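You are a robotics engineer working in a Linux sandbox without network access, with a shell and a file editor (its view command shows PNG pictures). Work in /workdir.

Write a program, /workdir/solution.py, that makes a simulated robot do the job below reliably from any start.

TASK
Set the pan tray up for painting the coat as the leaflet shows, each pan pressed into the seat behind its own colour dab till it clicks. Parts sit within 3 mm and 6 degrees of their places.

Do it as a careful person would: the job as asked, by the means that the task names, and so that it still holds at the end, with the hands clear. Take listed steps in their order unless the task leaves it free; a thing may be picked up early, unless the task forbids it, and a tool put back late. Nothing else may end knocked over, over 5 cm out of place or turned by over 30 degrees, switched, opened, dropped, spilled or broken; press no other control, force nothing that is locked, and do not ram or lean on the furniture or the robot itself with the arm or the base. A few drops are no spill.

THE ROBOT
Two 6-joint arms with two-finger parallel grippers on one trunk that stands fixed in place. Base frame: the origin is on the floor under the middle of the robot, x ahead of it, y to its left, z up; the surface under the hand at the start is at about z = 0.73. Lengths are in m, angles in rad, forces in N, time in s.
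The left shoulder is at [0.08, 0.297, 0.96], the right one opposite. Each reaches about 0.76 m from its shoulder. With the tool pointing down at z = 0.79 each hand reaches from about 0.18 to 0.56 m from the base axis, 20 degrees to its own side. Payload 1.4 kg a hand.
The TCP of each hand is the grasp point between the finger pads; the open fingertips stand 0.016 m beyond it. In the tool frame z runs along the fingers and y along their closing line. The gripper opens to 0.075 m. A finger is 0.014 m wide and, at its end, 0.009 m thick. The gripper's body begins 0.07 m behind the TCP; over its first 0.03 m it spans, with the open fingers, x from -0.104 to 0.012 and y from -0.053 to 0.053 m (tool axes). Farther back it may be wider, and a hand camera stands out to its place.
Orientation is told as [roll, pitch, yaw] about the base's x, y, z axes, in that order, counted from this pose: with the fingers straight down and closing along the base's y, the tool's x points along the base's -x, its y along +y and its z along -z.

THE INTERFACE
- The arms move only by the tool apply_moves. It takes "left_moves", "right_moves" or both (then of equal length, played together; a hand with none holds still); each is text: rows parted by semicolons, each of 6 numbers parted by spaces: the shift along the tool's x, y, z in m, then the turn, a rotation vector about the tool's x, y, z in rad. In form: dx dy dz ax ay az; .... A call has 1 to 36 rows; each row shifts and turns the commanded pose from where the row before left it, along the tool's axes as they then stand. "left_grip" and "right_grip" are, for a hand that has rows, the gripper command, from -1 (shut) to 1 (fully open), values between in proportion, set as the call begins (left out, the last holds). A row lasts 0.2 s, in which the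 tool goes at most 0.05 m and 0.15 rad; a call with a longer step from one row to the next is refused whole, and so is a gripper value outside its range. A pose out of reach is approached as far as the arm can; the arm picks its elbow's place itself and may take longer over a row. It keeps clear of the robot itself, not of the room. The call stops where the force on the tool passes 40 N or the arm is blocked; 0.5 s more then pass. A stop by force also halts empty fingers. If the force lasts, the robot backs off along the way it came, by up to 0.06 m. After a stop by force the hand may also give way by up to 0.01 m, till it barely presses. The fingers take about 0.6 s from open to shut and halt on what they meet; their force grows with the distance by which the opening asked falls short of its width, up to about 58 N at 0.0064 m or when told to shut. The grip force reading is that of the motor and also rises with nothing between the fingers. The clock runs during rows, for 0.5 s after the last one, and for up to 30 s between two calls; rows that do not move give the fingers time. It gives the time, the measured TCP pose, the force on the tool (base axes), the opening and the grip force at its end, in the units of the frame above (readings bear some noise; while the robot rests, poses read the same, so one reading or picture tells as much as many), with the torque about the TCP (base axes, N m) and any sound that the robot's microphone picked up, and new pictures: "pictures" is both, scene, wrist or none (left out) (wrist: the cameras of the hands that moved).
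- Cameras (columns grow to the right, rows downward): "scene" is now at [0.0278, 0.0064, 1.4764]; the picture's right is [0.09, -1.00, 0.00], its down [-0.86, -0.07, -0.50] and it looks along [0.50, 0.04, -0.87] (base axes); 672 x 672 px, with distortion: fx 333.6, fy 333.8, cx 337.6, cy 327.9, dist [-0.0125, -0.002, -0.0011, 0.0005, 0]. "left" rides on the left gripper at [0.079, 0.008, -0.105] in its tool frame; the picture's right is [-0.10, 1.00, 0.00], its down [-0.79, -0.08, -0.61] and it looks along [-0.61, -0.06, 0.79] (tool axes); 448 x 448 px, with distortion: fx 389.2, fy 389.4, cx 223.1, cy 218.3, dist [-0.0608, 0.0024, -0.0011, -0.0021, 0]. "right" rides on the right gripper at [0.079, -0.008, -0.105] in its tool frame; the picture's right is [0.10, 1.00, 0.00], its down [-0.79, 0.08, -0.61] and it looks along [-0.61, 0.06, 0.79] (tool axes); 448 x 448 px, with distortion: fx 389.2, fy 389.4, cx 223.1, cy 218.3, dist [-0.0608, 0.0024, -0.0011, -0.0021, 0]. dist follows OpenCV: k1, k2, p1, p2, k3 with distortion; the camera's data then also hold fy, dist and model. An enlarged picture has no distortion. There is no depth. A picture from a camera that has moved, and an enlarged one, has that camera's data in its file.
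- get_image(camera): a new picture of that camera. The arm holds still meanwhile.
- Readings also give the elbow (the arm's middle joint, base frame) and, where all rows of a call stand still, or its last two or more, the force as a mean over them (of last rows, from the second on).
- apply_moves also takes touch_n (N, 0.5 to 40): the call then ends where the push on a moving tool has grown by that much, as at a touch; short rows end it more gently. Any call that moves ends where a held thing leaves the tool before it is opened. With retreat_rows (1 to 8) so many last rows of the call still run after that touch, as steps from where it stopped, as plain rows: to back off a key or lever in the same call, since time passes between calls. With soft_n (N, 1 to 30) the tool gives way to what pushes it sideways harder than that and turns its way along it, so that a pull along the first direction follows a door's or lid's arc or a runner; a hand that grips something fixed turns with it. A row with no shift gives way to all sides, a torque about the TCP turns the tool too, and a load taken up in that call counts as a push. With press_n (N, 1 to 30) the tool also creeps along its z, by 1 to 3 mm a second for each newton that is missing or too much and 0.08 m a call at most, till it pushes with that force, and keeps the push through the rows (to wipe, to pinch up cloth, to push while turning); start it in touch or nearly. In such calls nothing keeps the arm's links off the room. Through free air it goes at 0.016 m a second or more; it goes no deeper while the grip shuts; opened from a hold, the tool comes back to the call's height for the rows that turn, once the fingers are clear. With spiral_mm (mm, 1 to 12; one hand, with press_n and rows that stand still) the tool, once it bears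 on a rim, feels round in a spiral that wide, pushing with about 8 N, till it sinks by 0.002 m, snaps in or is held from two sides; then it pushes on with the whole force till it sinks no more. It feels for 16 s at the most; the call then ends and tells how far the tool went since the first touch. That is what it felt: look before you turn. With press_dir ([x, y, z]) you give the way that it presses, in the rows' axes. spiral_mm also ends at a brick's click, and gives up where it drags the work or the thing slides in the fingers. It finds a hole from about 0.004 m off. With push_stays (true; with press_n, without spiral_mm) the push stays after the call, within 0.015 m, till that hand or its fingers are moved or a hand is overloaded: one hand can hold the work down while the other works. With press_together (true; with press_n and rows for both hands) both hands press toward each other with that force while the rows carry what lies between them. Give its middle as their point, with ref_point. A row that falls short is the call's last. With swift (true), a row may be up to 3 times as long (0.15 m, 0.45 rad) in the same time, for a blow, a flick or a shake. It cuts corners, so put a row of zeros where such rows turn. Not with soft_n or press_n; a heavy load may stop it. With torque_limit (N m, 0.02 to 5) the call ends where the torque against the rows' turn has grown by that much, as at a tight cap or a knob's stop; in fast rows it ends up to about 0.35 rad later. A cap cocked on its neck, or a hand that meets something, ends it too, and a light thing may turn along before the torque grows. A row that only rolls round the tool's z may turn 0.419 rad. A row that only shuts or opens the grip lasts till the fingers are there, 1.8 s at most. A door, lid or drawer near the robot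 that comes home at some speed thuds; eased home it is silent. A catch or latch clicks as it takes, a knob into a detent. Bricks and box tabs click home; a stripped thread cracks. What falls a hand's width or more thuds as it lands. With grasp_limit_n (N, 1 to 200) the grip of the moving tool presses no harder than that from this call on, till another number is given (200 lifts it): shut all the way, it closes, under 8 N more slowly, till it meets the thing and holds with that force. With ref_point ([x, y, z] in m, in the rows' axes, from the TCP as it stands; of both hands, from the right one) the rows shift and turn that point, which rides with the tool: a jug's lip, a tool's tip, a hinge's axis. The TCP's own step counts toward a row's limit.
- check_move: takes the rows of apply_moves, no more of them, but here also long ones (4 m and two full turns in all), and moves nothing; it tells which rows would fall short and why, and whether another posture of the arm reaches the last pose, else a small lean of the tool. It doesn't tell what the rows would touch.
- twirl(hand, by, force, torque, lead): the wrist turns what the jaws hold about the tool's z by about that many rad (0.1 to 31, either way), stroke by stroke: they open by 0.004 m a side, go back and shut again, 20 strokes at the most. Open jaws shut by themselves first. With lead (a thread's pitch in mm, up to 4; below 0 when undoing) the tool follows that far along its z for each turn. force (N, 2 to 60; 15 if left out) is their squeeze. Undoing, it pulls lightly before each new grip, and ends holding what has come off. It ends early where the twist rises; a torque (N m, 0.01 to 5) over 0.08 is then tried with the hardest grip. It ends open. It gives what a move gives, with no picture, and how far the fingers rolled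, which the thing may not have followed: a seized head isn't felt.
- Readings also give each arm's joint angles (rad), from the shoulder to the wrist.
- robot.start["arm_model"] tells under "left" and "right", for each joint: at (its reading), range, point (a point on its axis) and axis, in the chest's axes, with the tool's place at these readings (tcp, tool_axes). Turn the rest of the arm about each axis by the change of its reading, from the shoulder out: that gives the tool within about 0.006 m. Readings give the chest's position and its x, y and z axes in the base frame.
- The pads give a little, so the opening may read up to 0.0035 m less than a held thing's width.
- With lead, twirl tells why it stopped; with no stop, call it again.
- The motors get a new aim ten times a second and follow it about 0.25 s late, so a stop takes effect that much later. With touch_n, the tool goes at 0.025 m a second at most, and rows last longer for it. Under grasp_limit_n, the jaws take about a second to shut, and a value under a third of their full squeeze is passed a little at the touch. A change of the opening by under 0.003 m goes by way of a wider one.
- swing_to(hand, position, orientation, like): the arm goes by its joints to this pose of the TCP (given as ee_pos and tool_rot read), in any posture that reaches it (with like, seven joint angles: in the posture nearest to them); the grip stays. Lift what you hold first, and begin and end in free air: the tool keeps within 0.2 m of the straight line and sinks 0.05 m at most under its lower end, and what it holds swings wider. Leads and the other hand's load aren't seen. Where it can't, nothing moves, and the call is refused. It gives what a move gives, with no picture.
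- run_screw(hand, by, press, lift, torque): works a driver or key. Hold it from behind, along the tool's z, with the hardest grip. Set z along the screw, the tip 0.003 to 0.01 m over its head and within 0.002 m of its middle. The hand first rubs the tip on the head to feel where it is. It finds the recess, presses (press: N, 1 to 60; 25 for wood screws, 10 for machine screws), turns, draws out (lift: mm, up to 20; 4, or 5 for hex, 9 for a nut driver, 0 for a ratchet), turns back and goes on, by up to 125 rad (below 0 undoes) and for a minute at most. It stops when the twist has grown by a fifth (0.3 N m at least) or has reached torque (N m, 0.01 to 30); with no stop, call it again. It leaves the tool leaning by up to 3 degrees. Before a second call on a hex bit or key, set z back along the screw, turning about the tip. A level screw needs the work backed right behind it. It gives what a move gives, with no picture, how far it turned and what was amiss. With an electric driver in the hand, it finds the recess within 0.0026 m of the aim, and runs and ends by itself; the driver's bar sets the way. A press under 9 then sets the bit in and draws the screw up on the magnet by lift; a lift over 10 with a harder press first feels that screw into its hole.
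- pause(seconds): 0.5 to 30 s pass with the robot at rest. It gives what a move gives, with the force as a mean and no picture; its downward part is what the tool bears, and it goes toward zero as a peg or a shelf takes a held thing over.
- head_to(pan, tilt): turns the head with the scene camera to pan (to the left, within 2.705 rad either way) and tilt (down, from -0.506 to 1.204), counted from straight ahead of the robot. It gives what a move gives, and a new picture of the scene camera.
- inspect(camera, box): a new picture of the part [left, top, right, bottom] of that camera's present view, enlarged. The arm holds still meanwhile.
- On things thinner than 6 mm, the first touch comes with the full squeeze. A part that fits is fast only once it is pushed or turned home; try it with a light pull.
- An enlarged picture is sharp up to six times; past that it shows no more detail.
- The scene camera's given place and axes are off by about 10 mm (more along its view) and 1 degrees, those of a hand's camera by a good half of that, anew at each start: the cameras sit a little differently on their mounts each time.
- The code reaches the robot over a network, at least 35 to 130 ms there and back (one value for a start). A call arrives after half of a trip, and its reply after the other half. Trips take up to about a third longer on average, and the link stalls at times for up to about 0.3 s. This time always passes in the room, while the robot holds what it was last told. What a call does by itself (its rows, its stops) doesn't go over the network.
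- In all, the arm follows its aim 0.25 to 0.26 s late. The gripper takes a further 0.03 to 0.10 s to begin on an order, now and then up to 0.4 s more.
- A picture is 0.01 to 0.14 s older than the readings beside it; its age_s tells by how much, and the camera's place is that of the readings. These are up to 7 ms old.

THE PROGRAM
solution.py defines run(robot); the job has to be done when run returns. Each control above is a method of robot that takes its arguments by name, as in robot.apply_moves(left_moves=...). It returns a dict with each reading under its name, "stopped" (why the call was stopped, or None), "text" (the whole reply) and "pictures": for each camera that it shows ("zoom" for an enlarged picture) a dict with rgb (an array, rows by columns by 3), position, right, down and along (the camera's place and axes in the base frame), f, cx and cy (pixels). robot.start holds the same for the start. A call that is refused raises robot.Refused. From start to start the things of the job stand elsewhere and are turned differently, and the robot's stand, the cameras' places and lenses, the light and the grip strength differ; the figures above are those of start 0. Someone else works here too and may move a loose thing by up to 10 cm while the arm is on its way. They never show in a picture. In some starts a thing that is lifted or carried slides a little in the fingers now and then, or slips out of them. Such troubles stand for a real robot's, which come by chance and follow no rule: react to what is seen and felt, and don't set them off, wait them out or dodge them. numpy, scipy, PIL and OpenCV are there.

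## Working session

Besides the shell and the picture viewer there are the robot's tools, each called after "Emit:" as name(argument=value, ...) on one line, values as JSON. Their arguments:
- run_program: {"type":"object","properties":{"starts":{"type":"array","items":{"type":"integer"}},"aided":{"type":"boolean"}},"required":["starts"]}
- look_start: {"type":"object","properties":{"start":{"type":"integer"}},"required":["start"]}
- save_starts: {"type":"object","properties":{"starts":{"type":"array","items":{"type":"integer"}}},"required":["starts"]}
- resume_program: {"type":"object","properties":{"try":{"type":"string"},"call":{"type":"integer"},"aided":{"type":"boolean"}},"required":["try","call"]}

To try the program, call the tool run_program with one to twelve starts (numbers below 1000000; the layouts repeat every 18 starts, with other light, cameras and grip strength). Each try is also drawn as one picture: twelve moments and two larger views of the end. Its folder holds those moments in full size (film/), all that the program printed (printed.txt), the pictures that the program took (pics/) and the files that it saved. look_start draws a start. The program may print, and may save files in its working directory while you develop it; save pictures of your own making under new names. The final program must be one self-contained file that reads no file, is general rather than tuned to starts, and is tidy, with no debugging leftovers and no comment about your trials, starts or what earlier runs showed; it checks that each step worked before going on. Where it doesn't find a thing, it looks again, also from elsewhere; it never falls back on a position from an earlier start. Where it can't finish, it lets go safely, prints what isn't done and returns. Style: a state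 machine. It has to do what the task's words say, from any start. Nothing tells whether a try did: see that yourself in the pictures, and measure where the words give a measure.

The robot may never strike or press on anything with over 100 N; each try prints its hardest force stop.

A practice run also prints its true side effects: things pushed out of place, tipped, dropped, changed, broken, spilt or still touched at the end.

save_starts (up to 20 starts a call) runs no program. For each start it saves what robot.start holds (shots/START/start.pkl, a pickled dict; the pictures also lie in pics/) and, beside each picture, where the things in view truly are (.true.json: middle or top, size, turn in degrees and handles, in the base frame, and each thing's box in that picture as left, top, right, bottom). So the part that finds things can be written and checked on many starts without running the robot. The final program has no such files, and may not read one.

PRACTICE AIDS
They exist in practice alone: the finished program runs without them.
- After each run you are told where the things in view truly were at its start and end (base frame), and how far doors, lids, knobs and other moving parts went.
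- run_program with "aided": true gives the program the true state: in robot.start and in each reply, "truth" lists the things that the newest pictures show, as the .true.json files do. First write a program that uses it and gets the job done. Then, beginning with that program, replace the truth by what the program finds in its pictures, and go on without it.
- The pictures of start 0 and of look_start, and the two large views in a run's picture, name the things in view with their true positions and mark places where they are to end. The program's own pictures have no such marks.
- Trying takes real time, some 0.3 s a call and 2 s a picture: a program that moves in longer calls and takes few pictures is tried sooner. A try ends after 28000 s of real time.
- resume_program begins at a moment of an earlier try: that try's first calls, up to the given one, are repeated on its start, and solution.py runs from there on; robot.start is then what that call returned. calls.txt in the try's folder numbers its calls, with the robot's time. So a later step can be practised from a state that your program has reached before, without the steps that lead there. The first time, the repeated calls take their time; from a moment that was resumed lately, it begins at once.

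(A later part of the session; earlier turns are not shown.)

```bash
cd /workdir; ls; ls dev runs; cat dev/explib.py; cat dev/kin.py; cat dev/vis0.py
```

```text
dev
pics
runs
shots
solution.py
start0
dev:
ba.py
cal1.pkl
cal1.py
cal2.py
e1.py
e2.py
e3.py
e4.py
explib.py
geo0.py
kin.py
kin0.py
mont.py
truth.json
vis0.py

runs:
002_start0
003_start0
004_start0
004_start1
004_start2
004_start3
004_start4
004_start5
004_start6
004_start7
004_start8
005_start10
005_start11
005_start12
005_start13
005_start14
005_start15
005_start16
005_start17
005_start9
006_start0
007_start12
import numpy as np, pickle, time
from scipy.spatial.transform import Rotation as Rot
R0=np.diag([-1.,1,-1])
def toolR(yaw=0,lean=0,side=0):
    return Rot.from_euler('z',yaw,degrees=True).as_matrix()@Rot.from_euler('y',-lean,degrees=True).as_matrix()@Rot.from_euler('x',side,degrees=True).as_matrix()@R0
class Bot:
    def __init__(s,robot):
        s.robot=robot; s.r=robot.start; s.log=[('start',{},robot.start,'')]
    def call(s,name,tag='',**k):
        t=time.time()
        r=getattr(s.robot,name)(**k)
        s.log.append((name,k,r,tag))
        if 'left_ee_pos' in r: s.r=r
        return r
    def pose(s,h):
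        return np.array(s.r[h+'_ee_pos']),Rot.from_euler('xyz',s.r[h+'_tool_rot']).as_matrix()@R0
    def rows(s,p0,Ra,p1,Rb,step=0.03,astep=0.12,n=None):
        rv=Rot.from_matrix(Ra.T@Rb).as_rotvec()
        n=n or int(max(1,np.ceil(np.linalg.norm(p1-p0)/step),np.ceil(np.linalg.norm(rv)/astep)))
        out=[];R=Ra
        for i in range(n):
            d=R.T@(p1-p0)/n
            out.append(' '.join(f'{v:.6f}' for v in (*d,*(rv/n))))
            R=R@Rot.from_rotvec(rv/n).as_matrix()
        return out
    def go(s,h,p,R,tag='',still=0,step=0.03,**k):
        p0,Ra=s.pose(h)
        rows=s.rows(p0,Ra,np.array(p,float),R,step)+['0 0 0 0 0 0']*still
        r=s.call('apply_moves',tag,**{h+'_moves':';'.join(rows)},**k)
        s.show(h,tag,p,R); return r
    def rel(s,h,d,tag='',still=0,step=0.03,**k):
        p0,Ra=s.pose(h)
        return s.go(h,p0+np.array(d),Ra,tag,still,step,**k)
    def show(s,h,tag,p=None,R=None):
        p1,Rb=s.pose(h)
        e='' if p is None else f' err {np.round((p1-p)*1000,1)} {np.round(Rot.from_matrix(Rb@R.T).as_rotvec(degrees=True),1)}'
        print(f"{len(s.log)-1} {tag} t={s.r['time_s']} {h} {p1}{e} F={s.r[h+'_contact_force']} w={s.r[h+'_width']} st={s.r['stopped']}")
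    def save(s):
        pickle.dump(s.log,open('log.pkl','wb'))
import numpy as np
from scipy.spatial.transform import Rotation as Rot
R0=np.diag([-1.,1,-1])
def toolR(yaw,lean=0,side=0):
    return Rot.from_euler('z',yaw).as_matrix()@Rot.from_euler('y',-lean).as_matrix()@Rot.from_euler('x',side).as_matrix()@R0
def ik(hand,p,R):
    base=np.array([0.06,0.3 if hand=='left' else -0.3,0.96])
    w2=p-0.044*R[:,0]-0.1663*R[:,2]-base
    az=np.arctan2(w2[1],w2[0])
    Rz=Rot.from_euler('z',-az).as_matrix()
    Rl=Rz@R; w=Rz@w2
    z=Rl[:,2]
    phi=np.arctan2(z[0],z[2])%(2*np.pi)
    d=np.array([np.sin(phi),0,np.cos(phi)])
    w1=w-0.074*d-np.array([0.02,0,0])
    D=np.hypot(w1[0],w1[2])
    L1,L2,off=0.264,0.25224,np.arctan2(0.06,0.245)
    c=(D*D-L1*L1-L2*L2)/(2*L1*L2)
    if abs(c)>1: return None,D
    e=np.arccos(c)
    q1=np.arctan2(w1[0],w1[2])-np.arctan2(L2*np.sin(e),L1+L2*np.cos(e))
    q3=e+off; q4=phi-q1-q3
    M=Rot.from_euler('y',-phi).as_matrix()@Rl
    q5=np.arctan2(-M[1,2],M[2,2]); q6=np.arctan2(-M[0,1],M[0,0])
    return np.array([az,q1,q3,q4,q5,q6]),D
def ok(q):
    return q is not None and -1.5<q[1]<2.0 and q[2]<3.0 and abs(q[3])<1.5 and abs(q[4])<1.5 and abs(q[5])<2.0
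if __name__=='__main__':
    print(ik('left',np.array([0.3038,0.2502,0.9566]),R0))
    for tx,ty in [(0.55,-0.02),(0.55,0.03),(0.55,0.08),(0.5,0.13),(0.5,-0.02),(0.45,0.03),(0.35,0.03)]:
        print('tray',tx,ty)
        for nm,dx,dys in (('back',0.07,[0.108,0.07,0.032,-0.006,-0.044]),('front',0.005,[0.108,0.07,0.032,-0.006,-0.044]),('dip',0.068,[-0.1]),('dip',0.01,[-0.1]),('dish',-0.055,[-0.1])):
            out=[]
            for dy in dys:
                p=np.array([tx+dx,ty+dy,0.765])
                s=''
                for h in ('left','right'):
                    best=None
                    for lean in range(0,70):
                        q,D=ik(h,p,toolR(0,np.radians(lean)))
                        if ok(q) and D<0.508: best=lean;break
                    s+=f'{h[0]}{best} '
                out.append(s)
            print('  ',nm,' | '.join(out))
import numpy as np, cv2, pickle
from scipy.spatial.transform import Rotation as Rot
UP=np.array([0,0,1.])
def T_(R=np.eye(3),p=(0,0,0)):
    T=np.eye(4);T[:3,:3]=R;T[:3,3]=p;return T
def inv(T): return T_(T[:3,:3].T,-T[:3,:3].T@T[:3,3])
def app(T,P): return P@T[:3,:3].T+T[:3,3]
def orth(R):
    u,_,v=np.linalg.svd(R);return u@v
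class View:
    def __init__(s,pic):
        s.rgb=pic['rgb'];s.img=cv2.GaussianBlur(s.rgb.astype(np.float32),(0,0),0.6)
        s.T=T_(orth(np.array([pic['right'],pic['down'],pic['along']]).T),pic['position'])
        s.f=np.array([pic['f'],pic.get('fy',pic['f'])]);s.c=np.array([pic['cx'],pic['cy']]);s.dist=np.array(pic.get('dist',[0]*5),float)
        s.h,s.w=s.rgb.shape[:2]
    def proj(s,Q):
        x,y=Q[...,0]/Q[...,2],Q[...,1]/Q[...,2];r=x*x+y*y;k1,k2,p1,p2,k3=s.dist
        g=1+r*(k1+r*(k2+r*k3))
        return np.stack([x*g+2*p1*x*y+p2*(r+2*x*x),y*g+p1*(r+2*y*y)+2*p2*x*y],-1)*s.f+s.c
def seg(a,b,n1,n2,concave,step=0.003,margin=0.0012):
    a,b=np.array(a,float),np.array(b,float);L=np.linalg.norm(b-a);t=(b-a)/L
    k=max(1,int(round((L-2*margin)/step)));u=margin+(np.arange(k)+.5)/k*(L-2*margin)
    return [np.r_[a+t*x,t,n1,n2,concave] for x in u]
def rect(cx,cy,hx,hy,z0,z1,sign,nx,ny):
    out=[]
    for ax,s_ in ((0,1),(0,-1),(1,1),(1,-1)):
        n=np.zeros(3);n[ax]=s_;t=np.zeros(3);t[1-ax]=1;h=(hx,hy);k=(nx,ny)[1-ax]
        for u in ((np.arange(k)+.5)/k*2-1)*(h[1-ax]-0.001):
            p=np.array([cx,cy,0])+n*h[ax]+t*u
            out.append(np.r_[p+UP*z1,t,UP,n*sign,0])
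            if z0 is not None: out.append(np.r_[p+UP*z0,t,UP,n*sign,1])
    return out
def circ(cx,cy,r,z0,z1,sign,k):
    out=[]
        n=np.array([np.cos(a),np.sin(a),0]);t=np.array([-n[1],n[0],0]);p=np.array([cx,cy,0])+n*r
        out.append(np.r_[p+UP*z1,t,UP,n*sign,0])
        if z0 is not None: out.append(np.r_[p+UP*z0,t,UP,n*sign,1])
    return out
PAR=dict(zf=8,zs=12.5,xb=67.5,xf=3.7,y0=110,pitch=37,hx=17.6,hy=12.7,ox=20.7,oy=16.7,r1x=69,r2x=9.5,r3x=-58,ry=-97,ry3=-97,ri=20,ro=23.3,Ri=26.8,Ro=30.2,zr=12.5,sx=-64.5,sy=53,shx=27.3,shy=4.8,sox=30.5,soy=8.2,zsl=15)
def tray(par):
    p=type('P',(),{k:v/1000 for k,v in par.items()});E=[];G=[]
    def add(e,g): E.extend(e);G.extend([g]*len(e))
    for x in (p.xb,p.xf):
        for i in range(5): add(rect(x,p.y0-i*p.pitch,p.hx,p.hy,p.zf,p.zs,-1,7,5),0)
        add(rect(x,p.y0-2*p.pitch,p.ox,p.oy+2*p.pitch,p.zf,p.zs,1,8,30),1)
    for x,y,a,b in ((p.r1x,p.ry,p.ri,p.ro),(p.r2x,p.ry,p.ri,p.ro),(p.r3x,p.ry3,p.Ri,p.Ro)):
        add(circ(x,y,a,p.zf,p.zr,-1,28),2);add(circ(x,y,b,p.zf,p.zr,1,28),3)
    add(rect(p.sx,p.sy,p.shx,p.shy,None,p.zsl,-1,10,2),4);add(rect(p.sx,p.sy,p.sox,p.soy,p.zf,p.zsl,1,10,3),5)
    return np.array(E),np.array(G)
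def visible(E,Tco):
    c=inv(Tco)[:3,3];d=c-E[:,:3];d/=np.linalg.norm(d,axis=1)[:,None]
    a=(d*E[:,6:9]).sum(1);b=(d*E[:,9:12]).sum(1)
    return np.where(E[:,12]>0,(a>0.1)&(b>0.1),(a>0.05)|(b>0.05))
def profiles(v,E,Tco,rng):
    Q=app(Tco,E[:,:3]);uv=v.proj(Q);t=v.proj(Q+E[:,3:6]@Tco[:3,:3].T*1e-4)-uv
    t/=np.linalg.norm(t,axis=1)[:,None]+1e-12;n=np.c_[-t[:,1],t[:,0]]
    s=np.arange(-rng-1,rng+1.01,0.5)
    acc=0
    for k in (-2,-1,0,1,2):
        g=(uv+t*k)[:,None]+n[:,None]*s[None,:,None]
        acc=acc+cv2.remap(v.img,g[...,0].astype(np.float32),g[...,1].astype(np.float32),cv2.INTER_CUBIC,borderMode=cv2.BORDER_REPLICATE)
    acc/=5
    g=np.linalg.norm(acc[:,2:]-acc[:,:-2],axis=2)/np.sqrt(3)
    return uv,n,s[1:-1],g,acc
def match(v,E,Tco,rng):
    uv,n,s,g,acc=profiles(v,E,Tco,rng)
    pk=(g[:,1:-1]>=g[:,:-2])&(g[:,1:-1]>g[:,2:])&(g[:,1:-1]>2.5)
    sc=np.where(pk,np.sqrt(g[:,1:-1])*np.exp(-.5*(s[1:-1]/(rng*.6))**2),0)
    j=sc.argmax(1)+1;i=np.arange(len(E))
    a,b,c=g[i,j-1],g[i,j],g[i,j+1]
    off=s[j]+0.25*(a-c)/np.minimum(a-2*b+c,-1e-6)
    ok=(sc.max(1)>0)&(uv>4).all(1)&(uv<[v.w-5,v.h-5]).all(1)&(acc.max(2).min(1)>62)
    return uv+n*np.clip(off,-rng-1,rng+1)[:,None],n,ok*np.minimum(b/12,1)
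def step(Tco,x,piv):
    R=Rot.from_rotvec(x[3:]).as_matrix();return T_(R,piv-R@piv+x[:3])@Tco
def fit(v,E,Tco,rngs=(10,8,6,4,3,2,2,1.5)):
    for rng in rngs:
        Q=app(Tco,E[:,:3]);uv=v.proj(Q)
        e=E[visible(E,Tco)&(Q[:,2]>0.03)&(uv>0).all(1)&(uv<v.w).all(1)]
        m,n,w=match(v,e,Tco,rng)
        for it in range(4):
            Q=app(Tco,e[:,:3]);piv=Q.mean(0);r=((m-v.proj(Q))*n).sum(1)
            gq=np.c_[n*v.f/Q[:,2:],-(n*v.f*Q[:,:2]).sum(1)/Q[:,2]**2]
            J=np.c_[gq,np.cross(Q-piv,gq)];W=w/(1+(r/(rng*.35))**2)**2
            Tco=step(Tco,np.linalg.solve(J.T@(J*W[:,None])+np.eye(6)*1e-3,J.T@(W*r)),piv)
    return Tco,(w*(abs(r)<1)).sum(),len(e)
def coarse(v,E,Tco,rad=50,angs=range(-6,7,2)):
    g=cv2.GaussianBlur(v.img,(0,0),1.0).mean(2);gx=cv2.Sobel(g,5,1,0)/8;gy=cv2.Sobel(g,5,0,1)/8
    ch=[cv2.copyMakeBorder(cv2.GaussianBlur(np.sqrt(np.minimum(abs(gx*np.cos(a)+gy*np.sin(a)),15)),(0,0),1.5)-cv2.GaussianBlur(np.sqrt(np.minimum(abs(gx*np.cos(a)+gy*np.sin(a)),15)),(0,0),8),rad,rad,rad,rad,0) for a in np.arange(8)*np.pi/8]
    best=(-1,None)
    for a in angs:
      for sc in (0.96,1,1.04):
        T=T_(Rot.from_euler('z',a,degrees=True).as_matrix())@Tco; T[2,3]+=(sc-1)*0.2
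        Q=app(T,E[:,:3]);uv=v.proj(Q);k=visible(E,T)&(Q[:,2]>0.03)&(uv>0).all(1)&(uv<v.w-1).all(1)
        t=v.proj(Q+E[:,3:6]@T[:3,:3].T*1e-4)-uv;o=np.round((np.arctan2(t[:,1],t[:,0])+np.pi/2)/(np.pi/8)).astype(int)%8
        S=np.zeros((2*rad+1,2*rad+1),np.float32)
        for (u,w),oo in zip(np.round(uv[k]).astype(int),o[k]): S+=ch[oo][w:w+2*rad+1,u:u+2*rad+1]
        j=np.unravel_index(S.argmax(),S.shape)
        if S.max()>best[0]:
            z=Q[k,2].mean();T2=T.copy();T2[:2,3]+=(np.array(j[::-1])-rad)/v.f*z;best=(S.max(),T2)
    return best[1]
def draw(v,E,Tco,k=2):
    im=cv2.resize(v.rgb,None,fx=k,fy=k,interpolation=cv2.INTER_CUBIC);Q=app(Tco,E[:,:3]);m=visible(E,Tco)&(Q[:,2]>0.03)
    for (u,w),c in zip(v.proj(Q)[m],E[m,12]):
        if -10<u<1000 and -10<w<1000: cv2.circle(im,(int(((u+.5)*k-.5)*16),int(((w+.5)*k-.5)*16)),20,(0,200,0) if c else (255,0,0),-1,cv2.LINE_AA,4)
    return im
```

```bash
cd /workdir; cat dev/mont.py; python3 -c "
import json
t=json.load(open('dev/truth.json'))
print(type(t)); 
k=list(t.keys())[0] if isinstance(t,dict) else 0
print(json.dumps(t[k])[:4000])
"; cat dev/cal2.py | head -120
```

```text
import sys
from PIL import Image
def mont(files,out,cols=3,size=560):
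    rows=(len(files)+cols-1)//cols
    W=Image.new('RGB',(cols*size,rows*size))
    for i,f in enumerate(files):
        im=(Image.open(f) if isinstance(f,str) else Image.fromarray(f)).convert('RGB')
        im.thumbnail((size,size)) if max(im.size)>size else None
        if max(im.size)<size:
            k=size/max(im.size); im=im.resize((int(im.size[0]*k),int(im.size[1]*k)),Image.LANCZOS)
        W.paste(im,((i%cols)*size,(i//cols)*size))
    W.save(out)
if __name__=='__main__':
    mont(sys.argv[4:],sys.argv[1],int(sys.argv[2]),int(sys.argv[3]))
<class 'dict'>
[{"name": "steel dipper", "centre": [0.466, -0.22, 0.753], "size": [0.039, 0.038, 0.03], "yaw": 25.0, "tilt": 0, "foot_top_z": [0.738, 0.768]}, {"name": "mixing dish", "centre": [0.535, -0.164, 0.747], "size": [0.052, 0.052, 0.018], "yaw": -10.0, "tilt": 0, "foot_top_z": [0.738, 0.756]}, {"name": "black brush rest", "centre": [0.279, -0.041, 0.75], "size": [0.008, 0.054, 0.024], "yaw": -45.0, "tilt": 0, "foot_top_z": [0.738, 0.762]}, {"name": "blue sable brush", "centre": [0.326, -0.222, 0.751], "size": [0.01, 0.01, 0.16], "yaw": -180.0, "tilt": 90, "foot_top_z": [0.745, 0.757]}, {"name": "yellow sable brush", "centre": [0.386, -0.222, 0.751], "size": [0.01, 0.01, 0.16], "yaw": -180.0, "tilt": 90, "foot_top_z": [0.745, 0.757]}, {"name": "olive green pan", "centre": [0.32, 0.335, 0.745], "size": [0.024, 0.034, 0.014], "yaw": -90.0, "tilt": 0, "foot_top_z": [0.738, 0.752]}, {"name": "ultramarine blue pan", "centre": [0.32, 0.277, 0.745], "size": [0.024, 0.034, 0.014], "yaw": -90.0, "tilt": 0, "foot_top_z": [0.738, 0.752]}, {"name": "lemon yellow pan", "centre": [0.32, 0.219, 0.745], "size": [0.024, 0.034, 0.014], "yaw": -90.0, "tilt": 0, "foot_top_z": [0.738, 0.752]}, {"name": "crimson red pan", "centre": [0.395,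 0.335, 0.745], "size": [0.024, 0.034, 0.014], "yaw": -90.0, "tilt": 0, "foot_top_z": [0.738, 0.752]}, {"name": "chestnut orange pan", "centre": [0.395, 0.277, 0.745], "size": [0.024, 0.034, 0.014], "yaw": -90.0, "tilt": 0, "foot_top_z": [0.738, 0.752]}, {"name": "rose pink pan", "centre": [0.395, 0.219, 0.745], "size": [0.024, 0.034, 0.014], "yaw": -90.0, "tilt": 0, "foot_top_z": [0.738, 0.752]}, {"name": "white pan", "centre": [0.47, 0.335, 0.745], "size": [0.024, 0.034, 0.014], "yaw": -90.0, "tilt": 0, "foot_top_z": [0.738, 0.752]}, {"name": "black pan", "centre": [0.47, 0.277, 0.745], "size": [0.024, 0.034, 0.014], "yaw": -90.0, "tilt": 0, "foot_top_z": [0.738, 0.752]}, {"name": "violet pan", "centre": [0.463, 0.201, 0.745], "size": [0.024, 0.034, 0.014], "yaw": -112.0, "tilt": 0, "foot_top_z": [0.738, 0.752]}, {"name": "umber brown pan", "centre": [0.545, 0.335, 0.745], "size": [0.024, 0.034, 0.014], "yaw": -90.0, "tilt": 0, "foot_top_z": [0.738, 0.752]}, {"name": "pan tray", "centre": [0.45, 0.03, 0.755], "size": [0.27, 0.2, 0.035], "yaw": -90.0, "tilt": 0, "foot_top_z": [0.738, 0.773]}, {"name": "steel dipper", "centre": [0.706, -0.298, 0.745], "size": [0.039, 0.038, 0.03], "yaw": -108.0, "tilt": 0, "foot_top_z": [0.73, 0.76]}]
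from cal1 import *
out=pickle.load(open('cal1.pkl','rb'));O={(o[0],o[1],o[3]):o for o in out}
log=pickle.load(open('../runs/003_start0/log.pkl','rb'))
Tr=O['003',64,'right'][4]
def ortho(v,Tcam,Ttool,fn,ext,res=0.00025):
    a=np.arange(ext[0],ext[1],res);b=np.arange(ext[2],ext[3],res);A,B=np.meshgrid(a,b)
    uv=v.proj(app(inv(Tcam)@Ttool,fn(A,B).reshape(-1,3))).reshape(*A.shape,2).astype(np.float32)
    im=cv2.remap(v.rgb,uv[...,0],uv[...,1],cv2.INTER_CUBIC);im=np.uint8(255*(im/255.)**.6).copy()
    for x in np.arange(np.ceil(ext[0]*100),ext[1]*100): cv2.line(im,(int((x/100-ext[0])/res),0),(int((x/100-ext[0])/res),9999),(255,0,0) if x==0 else (0,160,255),1)
    for x in np.arange(np.ceil(ext[2]*100),ext[3]*100): cv2.line(im,(0,int((x/100-ext[2])/res)),(9999,int((x/100-ext[2])/res)),(255,0,0) if x==0 else (0,160,255),1)
    return im
o=O['003',66,'left'];Tt=o[4]@inv(o[6])
a=ortho(View(log[67][2]['pictures']['zoom']),Tr,Tt,lambda A,B:np.stack([A,0*A,B],-1),(-.1,.05,-.11,.03))
o=O['003',63,'left'];Tt=o[4]@inv(o[6])
b=ortho(View(log[65][2]['pictures']['zoom']),Tr,Tt,lambda A,B:np.stack([0*A,A,B],-1),(-.09,.09,-.11,.03))
o=O['003',55,'left']
c=ortho(View(log[55][2]['pictures']['left']),o[6],np.eye(4),lambda A,B:np.stack([0*A+.005,A,B],-1),(-.09,.09,-.11,.03))
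d=ortho(View(log[66][2]['pictures']['left']),o[6],np.eye(4),lambda A,B:np.stack([0*A+.005,A,B],-1),(-.075,.075,-.11,.03))
cv2.imwrite('/tmp/a.png',np.vstack([np.hstack([a,b])[:,:1320],np.hstack([d,c])[:,:1320]])[...,::-1])
```

View /workdir/start0/pics/000_scene.png

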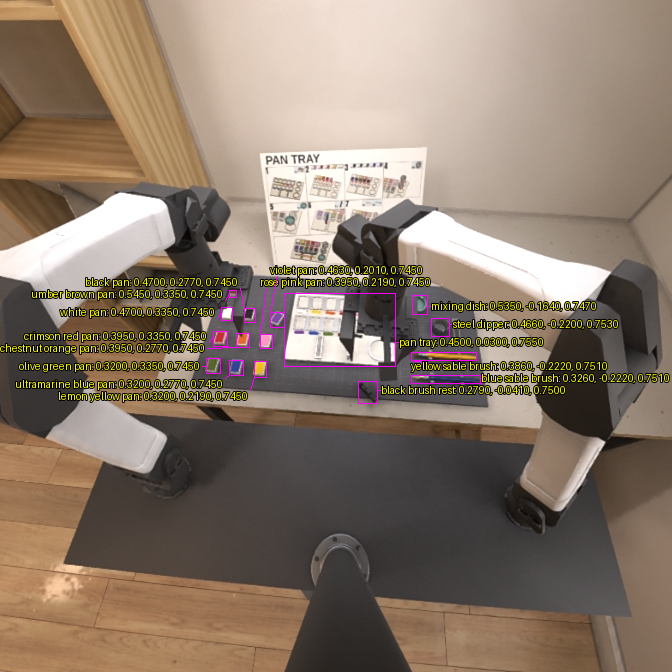

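```bash
cd /workdir; ls runs/003_start0/pics | head -100; ls runs/006_start0/pics; ls runs/004_start0/pics; python3 dev/mont.py /tmp/a.png 2 672 runs/002_start0/pics/003_zoom.png runs/002_start0/pics/004_zoom.png runs/002_start0/pics/005_zoom.png runs/003_start0/pics/008_zoom.png
```

```text
000_left.json
000_left.png
000_right.json
000_right.png
000_scene.json
000_scene.png
002_scene.json
002_scene.png
003_zoom.json
003_zoom.png
004_zoom.json
004_zoom.png
005_zoom.json
005_zoom.png
006_zoom.json
006_zoom.png
007_zoom.json
007_zoom.png
008_zoom.json
008_zoom.png
009_left.json
009_left.png
009_scene.json
009_scene.png
013_left.json
013_left.png
014_zoom.json
014_zoom.png
057_left.json
057_left.png
058_zoom.json
058_zoom.png
059_left.json
059_left.png
061_zoom.json
061_zoom.png
062_left.json
062_left.png
063_zoom.json
063_zoom.png
064_left.json
064_left.png
065_zoom.json
065_zoom.png
066_left.json
066_left.png
068_zoom.json
068_zoom.png
069_left.json
069_left.png
070_zoom.json
070_zoom.png
071_left.json
071_left.png
071_scene.json
071_scene.png
072_right.json
072_right.png
072_scene.json
072_scene.png
073_zoom.json
073_zoom.png
074_left.json
074_left.png
074_scene.json
074_scene.png
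075_zoom.json
075_zoom.png
076_zoom.json
076_zoom.png
000_left.json
000_left.png
000_right.json
000_right.png
000_scene.json
000_scene.png
011_right.json
011_right.png
013_zoom.json
013_zoom.png
014_right.json
014_right.png
015_zoom.json
015_zoom.png
016_right.json
016_right.png
017_right.json
017_right.png
019_right.json
019_right.png
020_zoom.json
020_zoom.png
021_right.json
021_right.png
022_zoom.json
022_zoom.png
023_right.json
023_right.png
025_zoom.json
025_zoom.png
027_left.json
027_left.png
029_zoom.json
029_zoom.png
031_left.json
031_left.png
032_left.json
032_left.png
034_left.json
034_left.png
036_left.json
036_left.png
037_left.json
037_left.png
039_left.json
039_left.png
041_left.json
041_left.png
042_left.json
042_left.png
044_left.json
044_left.png
049_left.json
049_left.png
049_scene.json
049_scene.png
051_left.json
051_left.png
051_scene.json
051_scene.png
053_scene.json
053_scene.png
000_left.json
000_left.png
000_right.json
000_right.png
000_scene.json
000_scene.png
002_scene.json
002_scene.png
003_zoom.json
003_zoom.png
004_zoom.json
004_zoom.png
```

View /tmp/a.png

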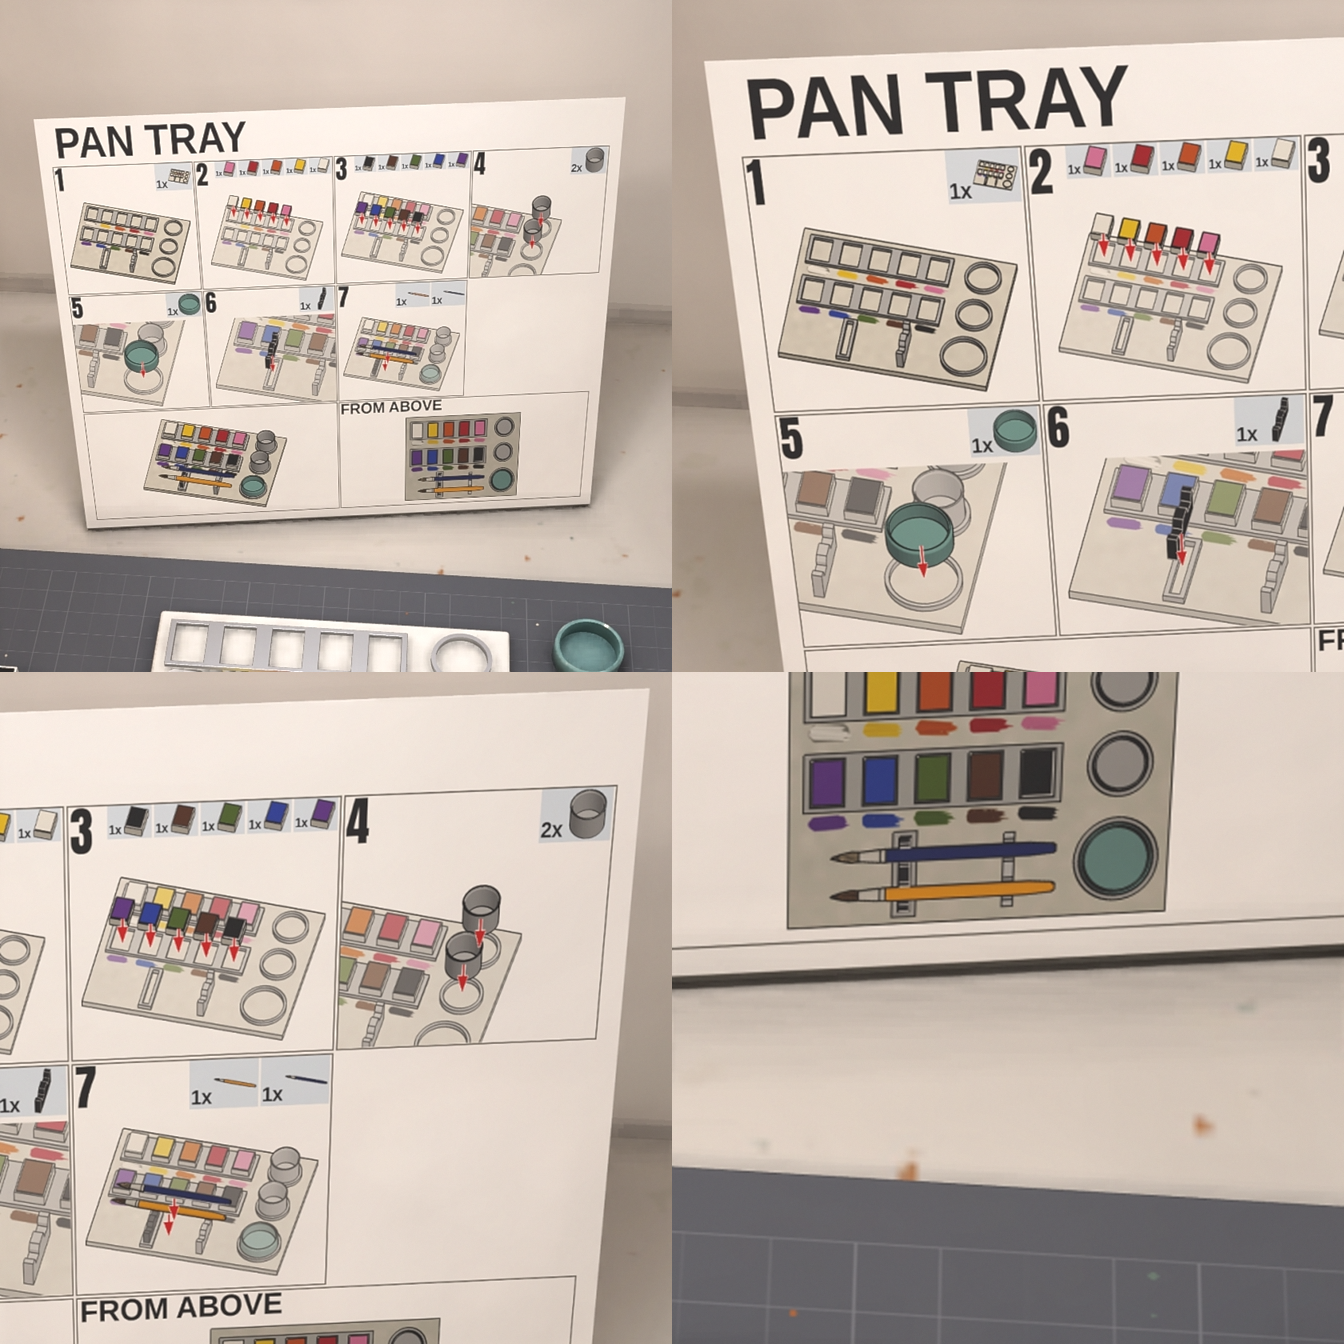

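```bash
cd /workdir/runs/006_start0/pics; python3 ../../../dev/mont.py /tmp/a.png 4 448 011_right.png 013_zoom.png 014_right.png 015_zoom.png 016_right.png 017_right.png 019_right.png 020_zoom.png 021_right.png 022_zoom.png 023_right.png 025_zoom.png 027_left.png 029_zoom.png 031_left.png 032_left.png; cd ../..; python3 ../dev/mont.py /tmp/b.png 2 672 004_start1/pics/003_zoom.png 004_start1/pics/004_zoom.png 005_start12/pics/003_zoom.png 005_start12/pics/004_zoom.png
```

```text
(no output)
```

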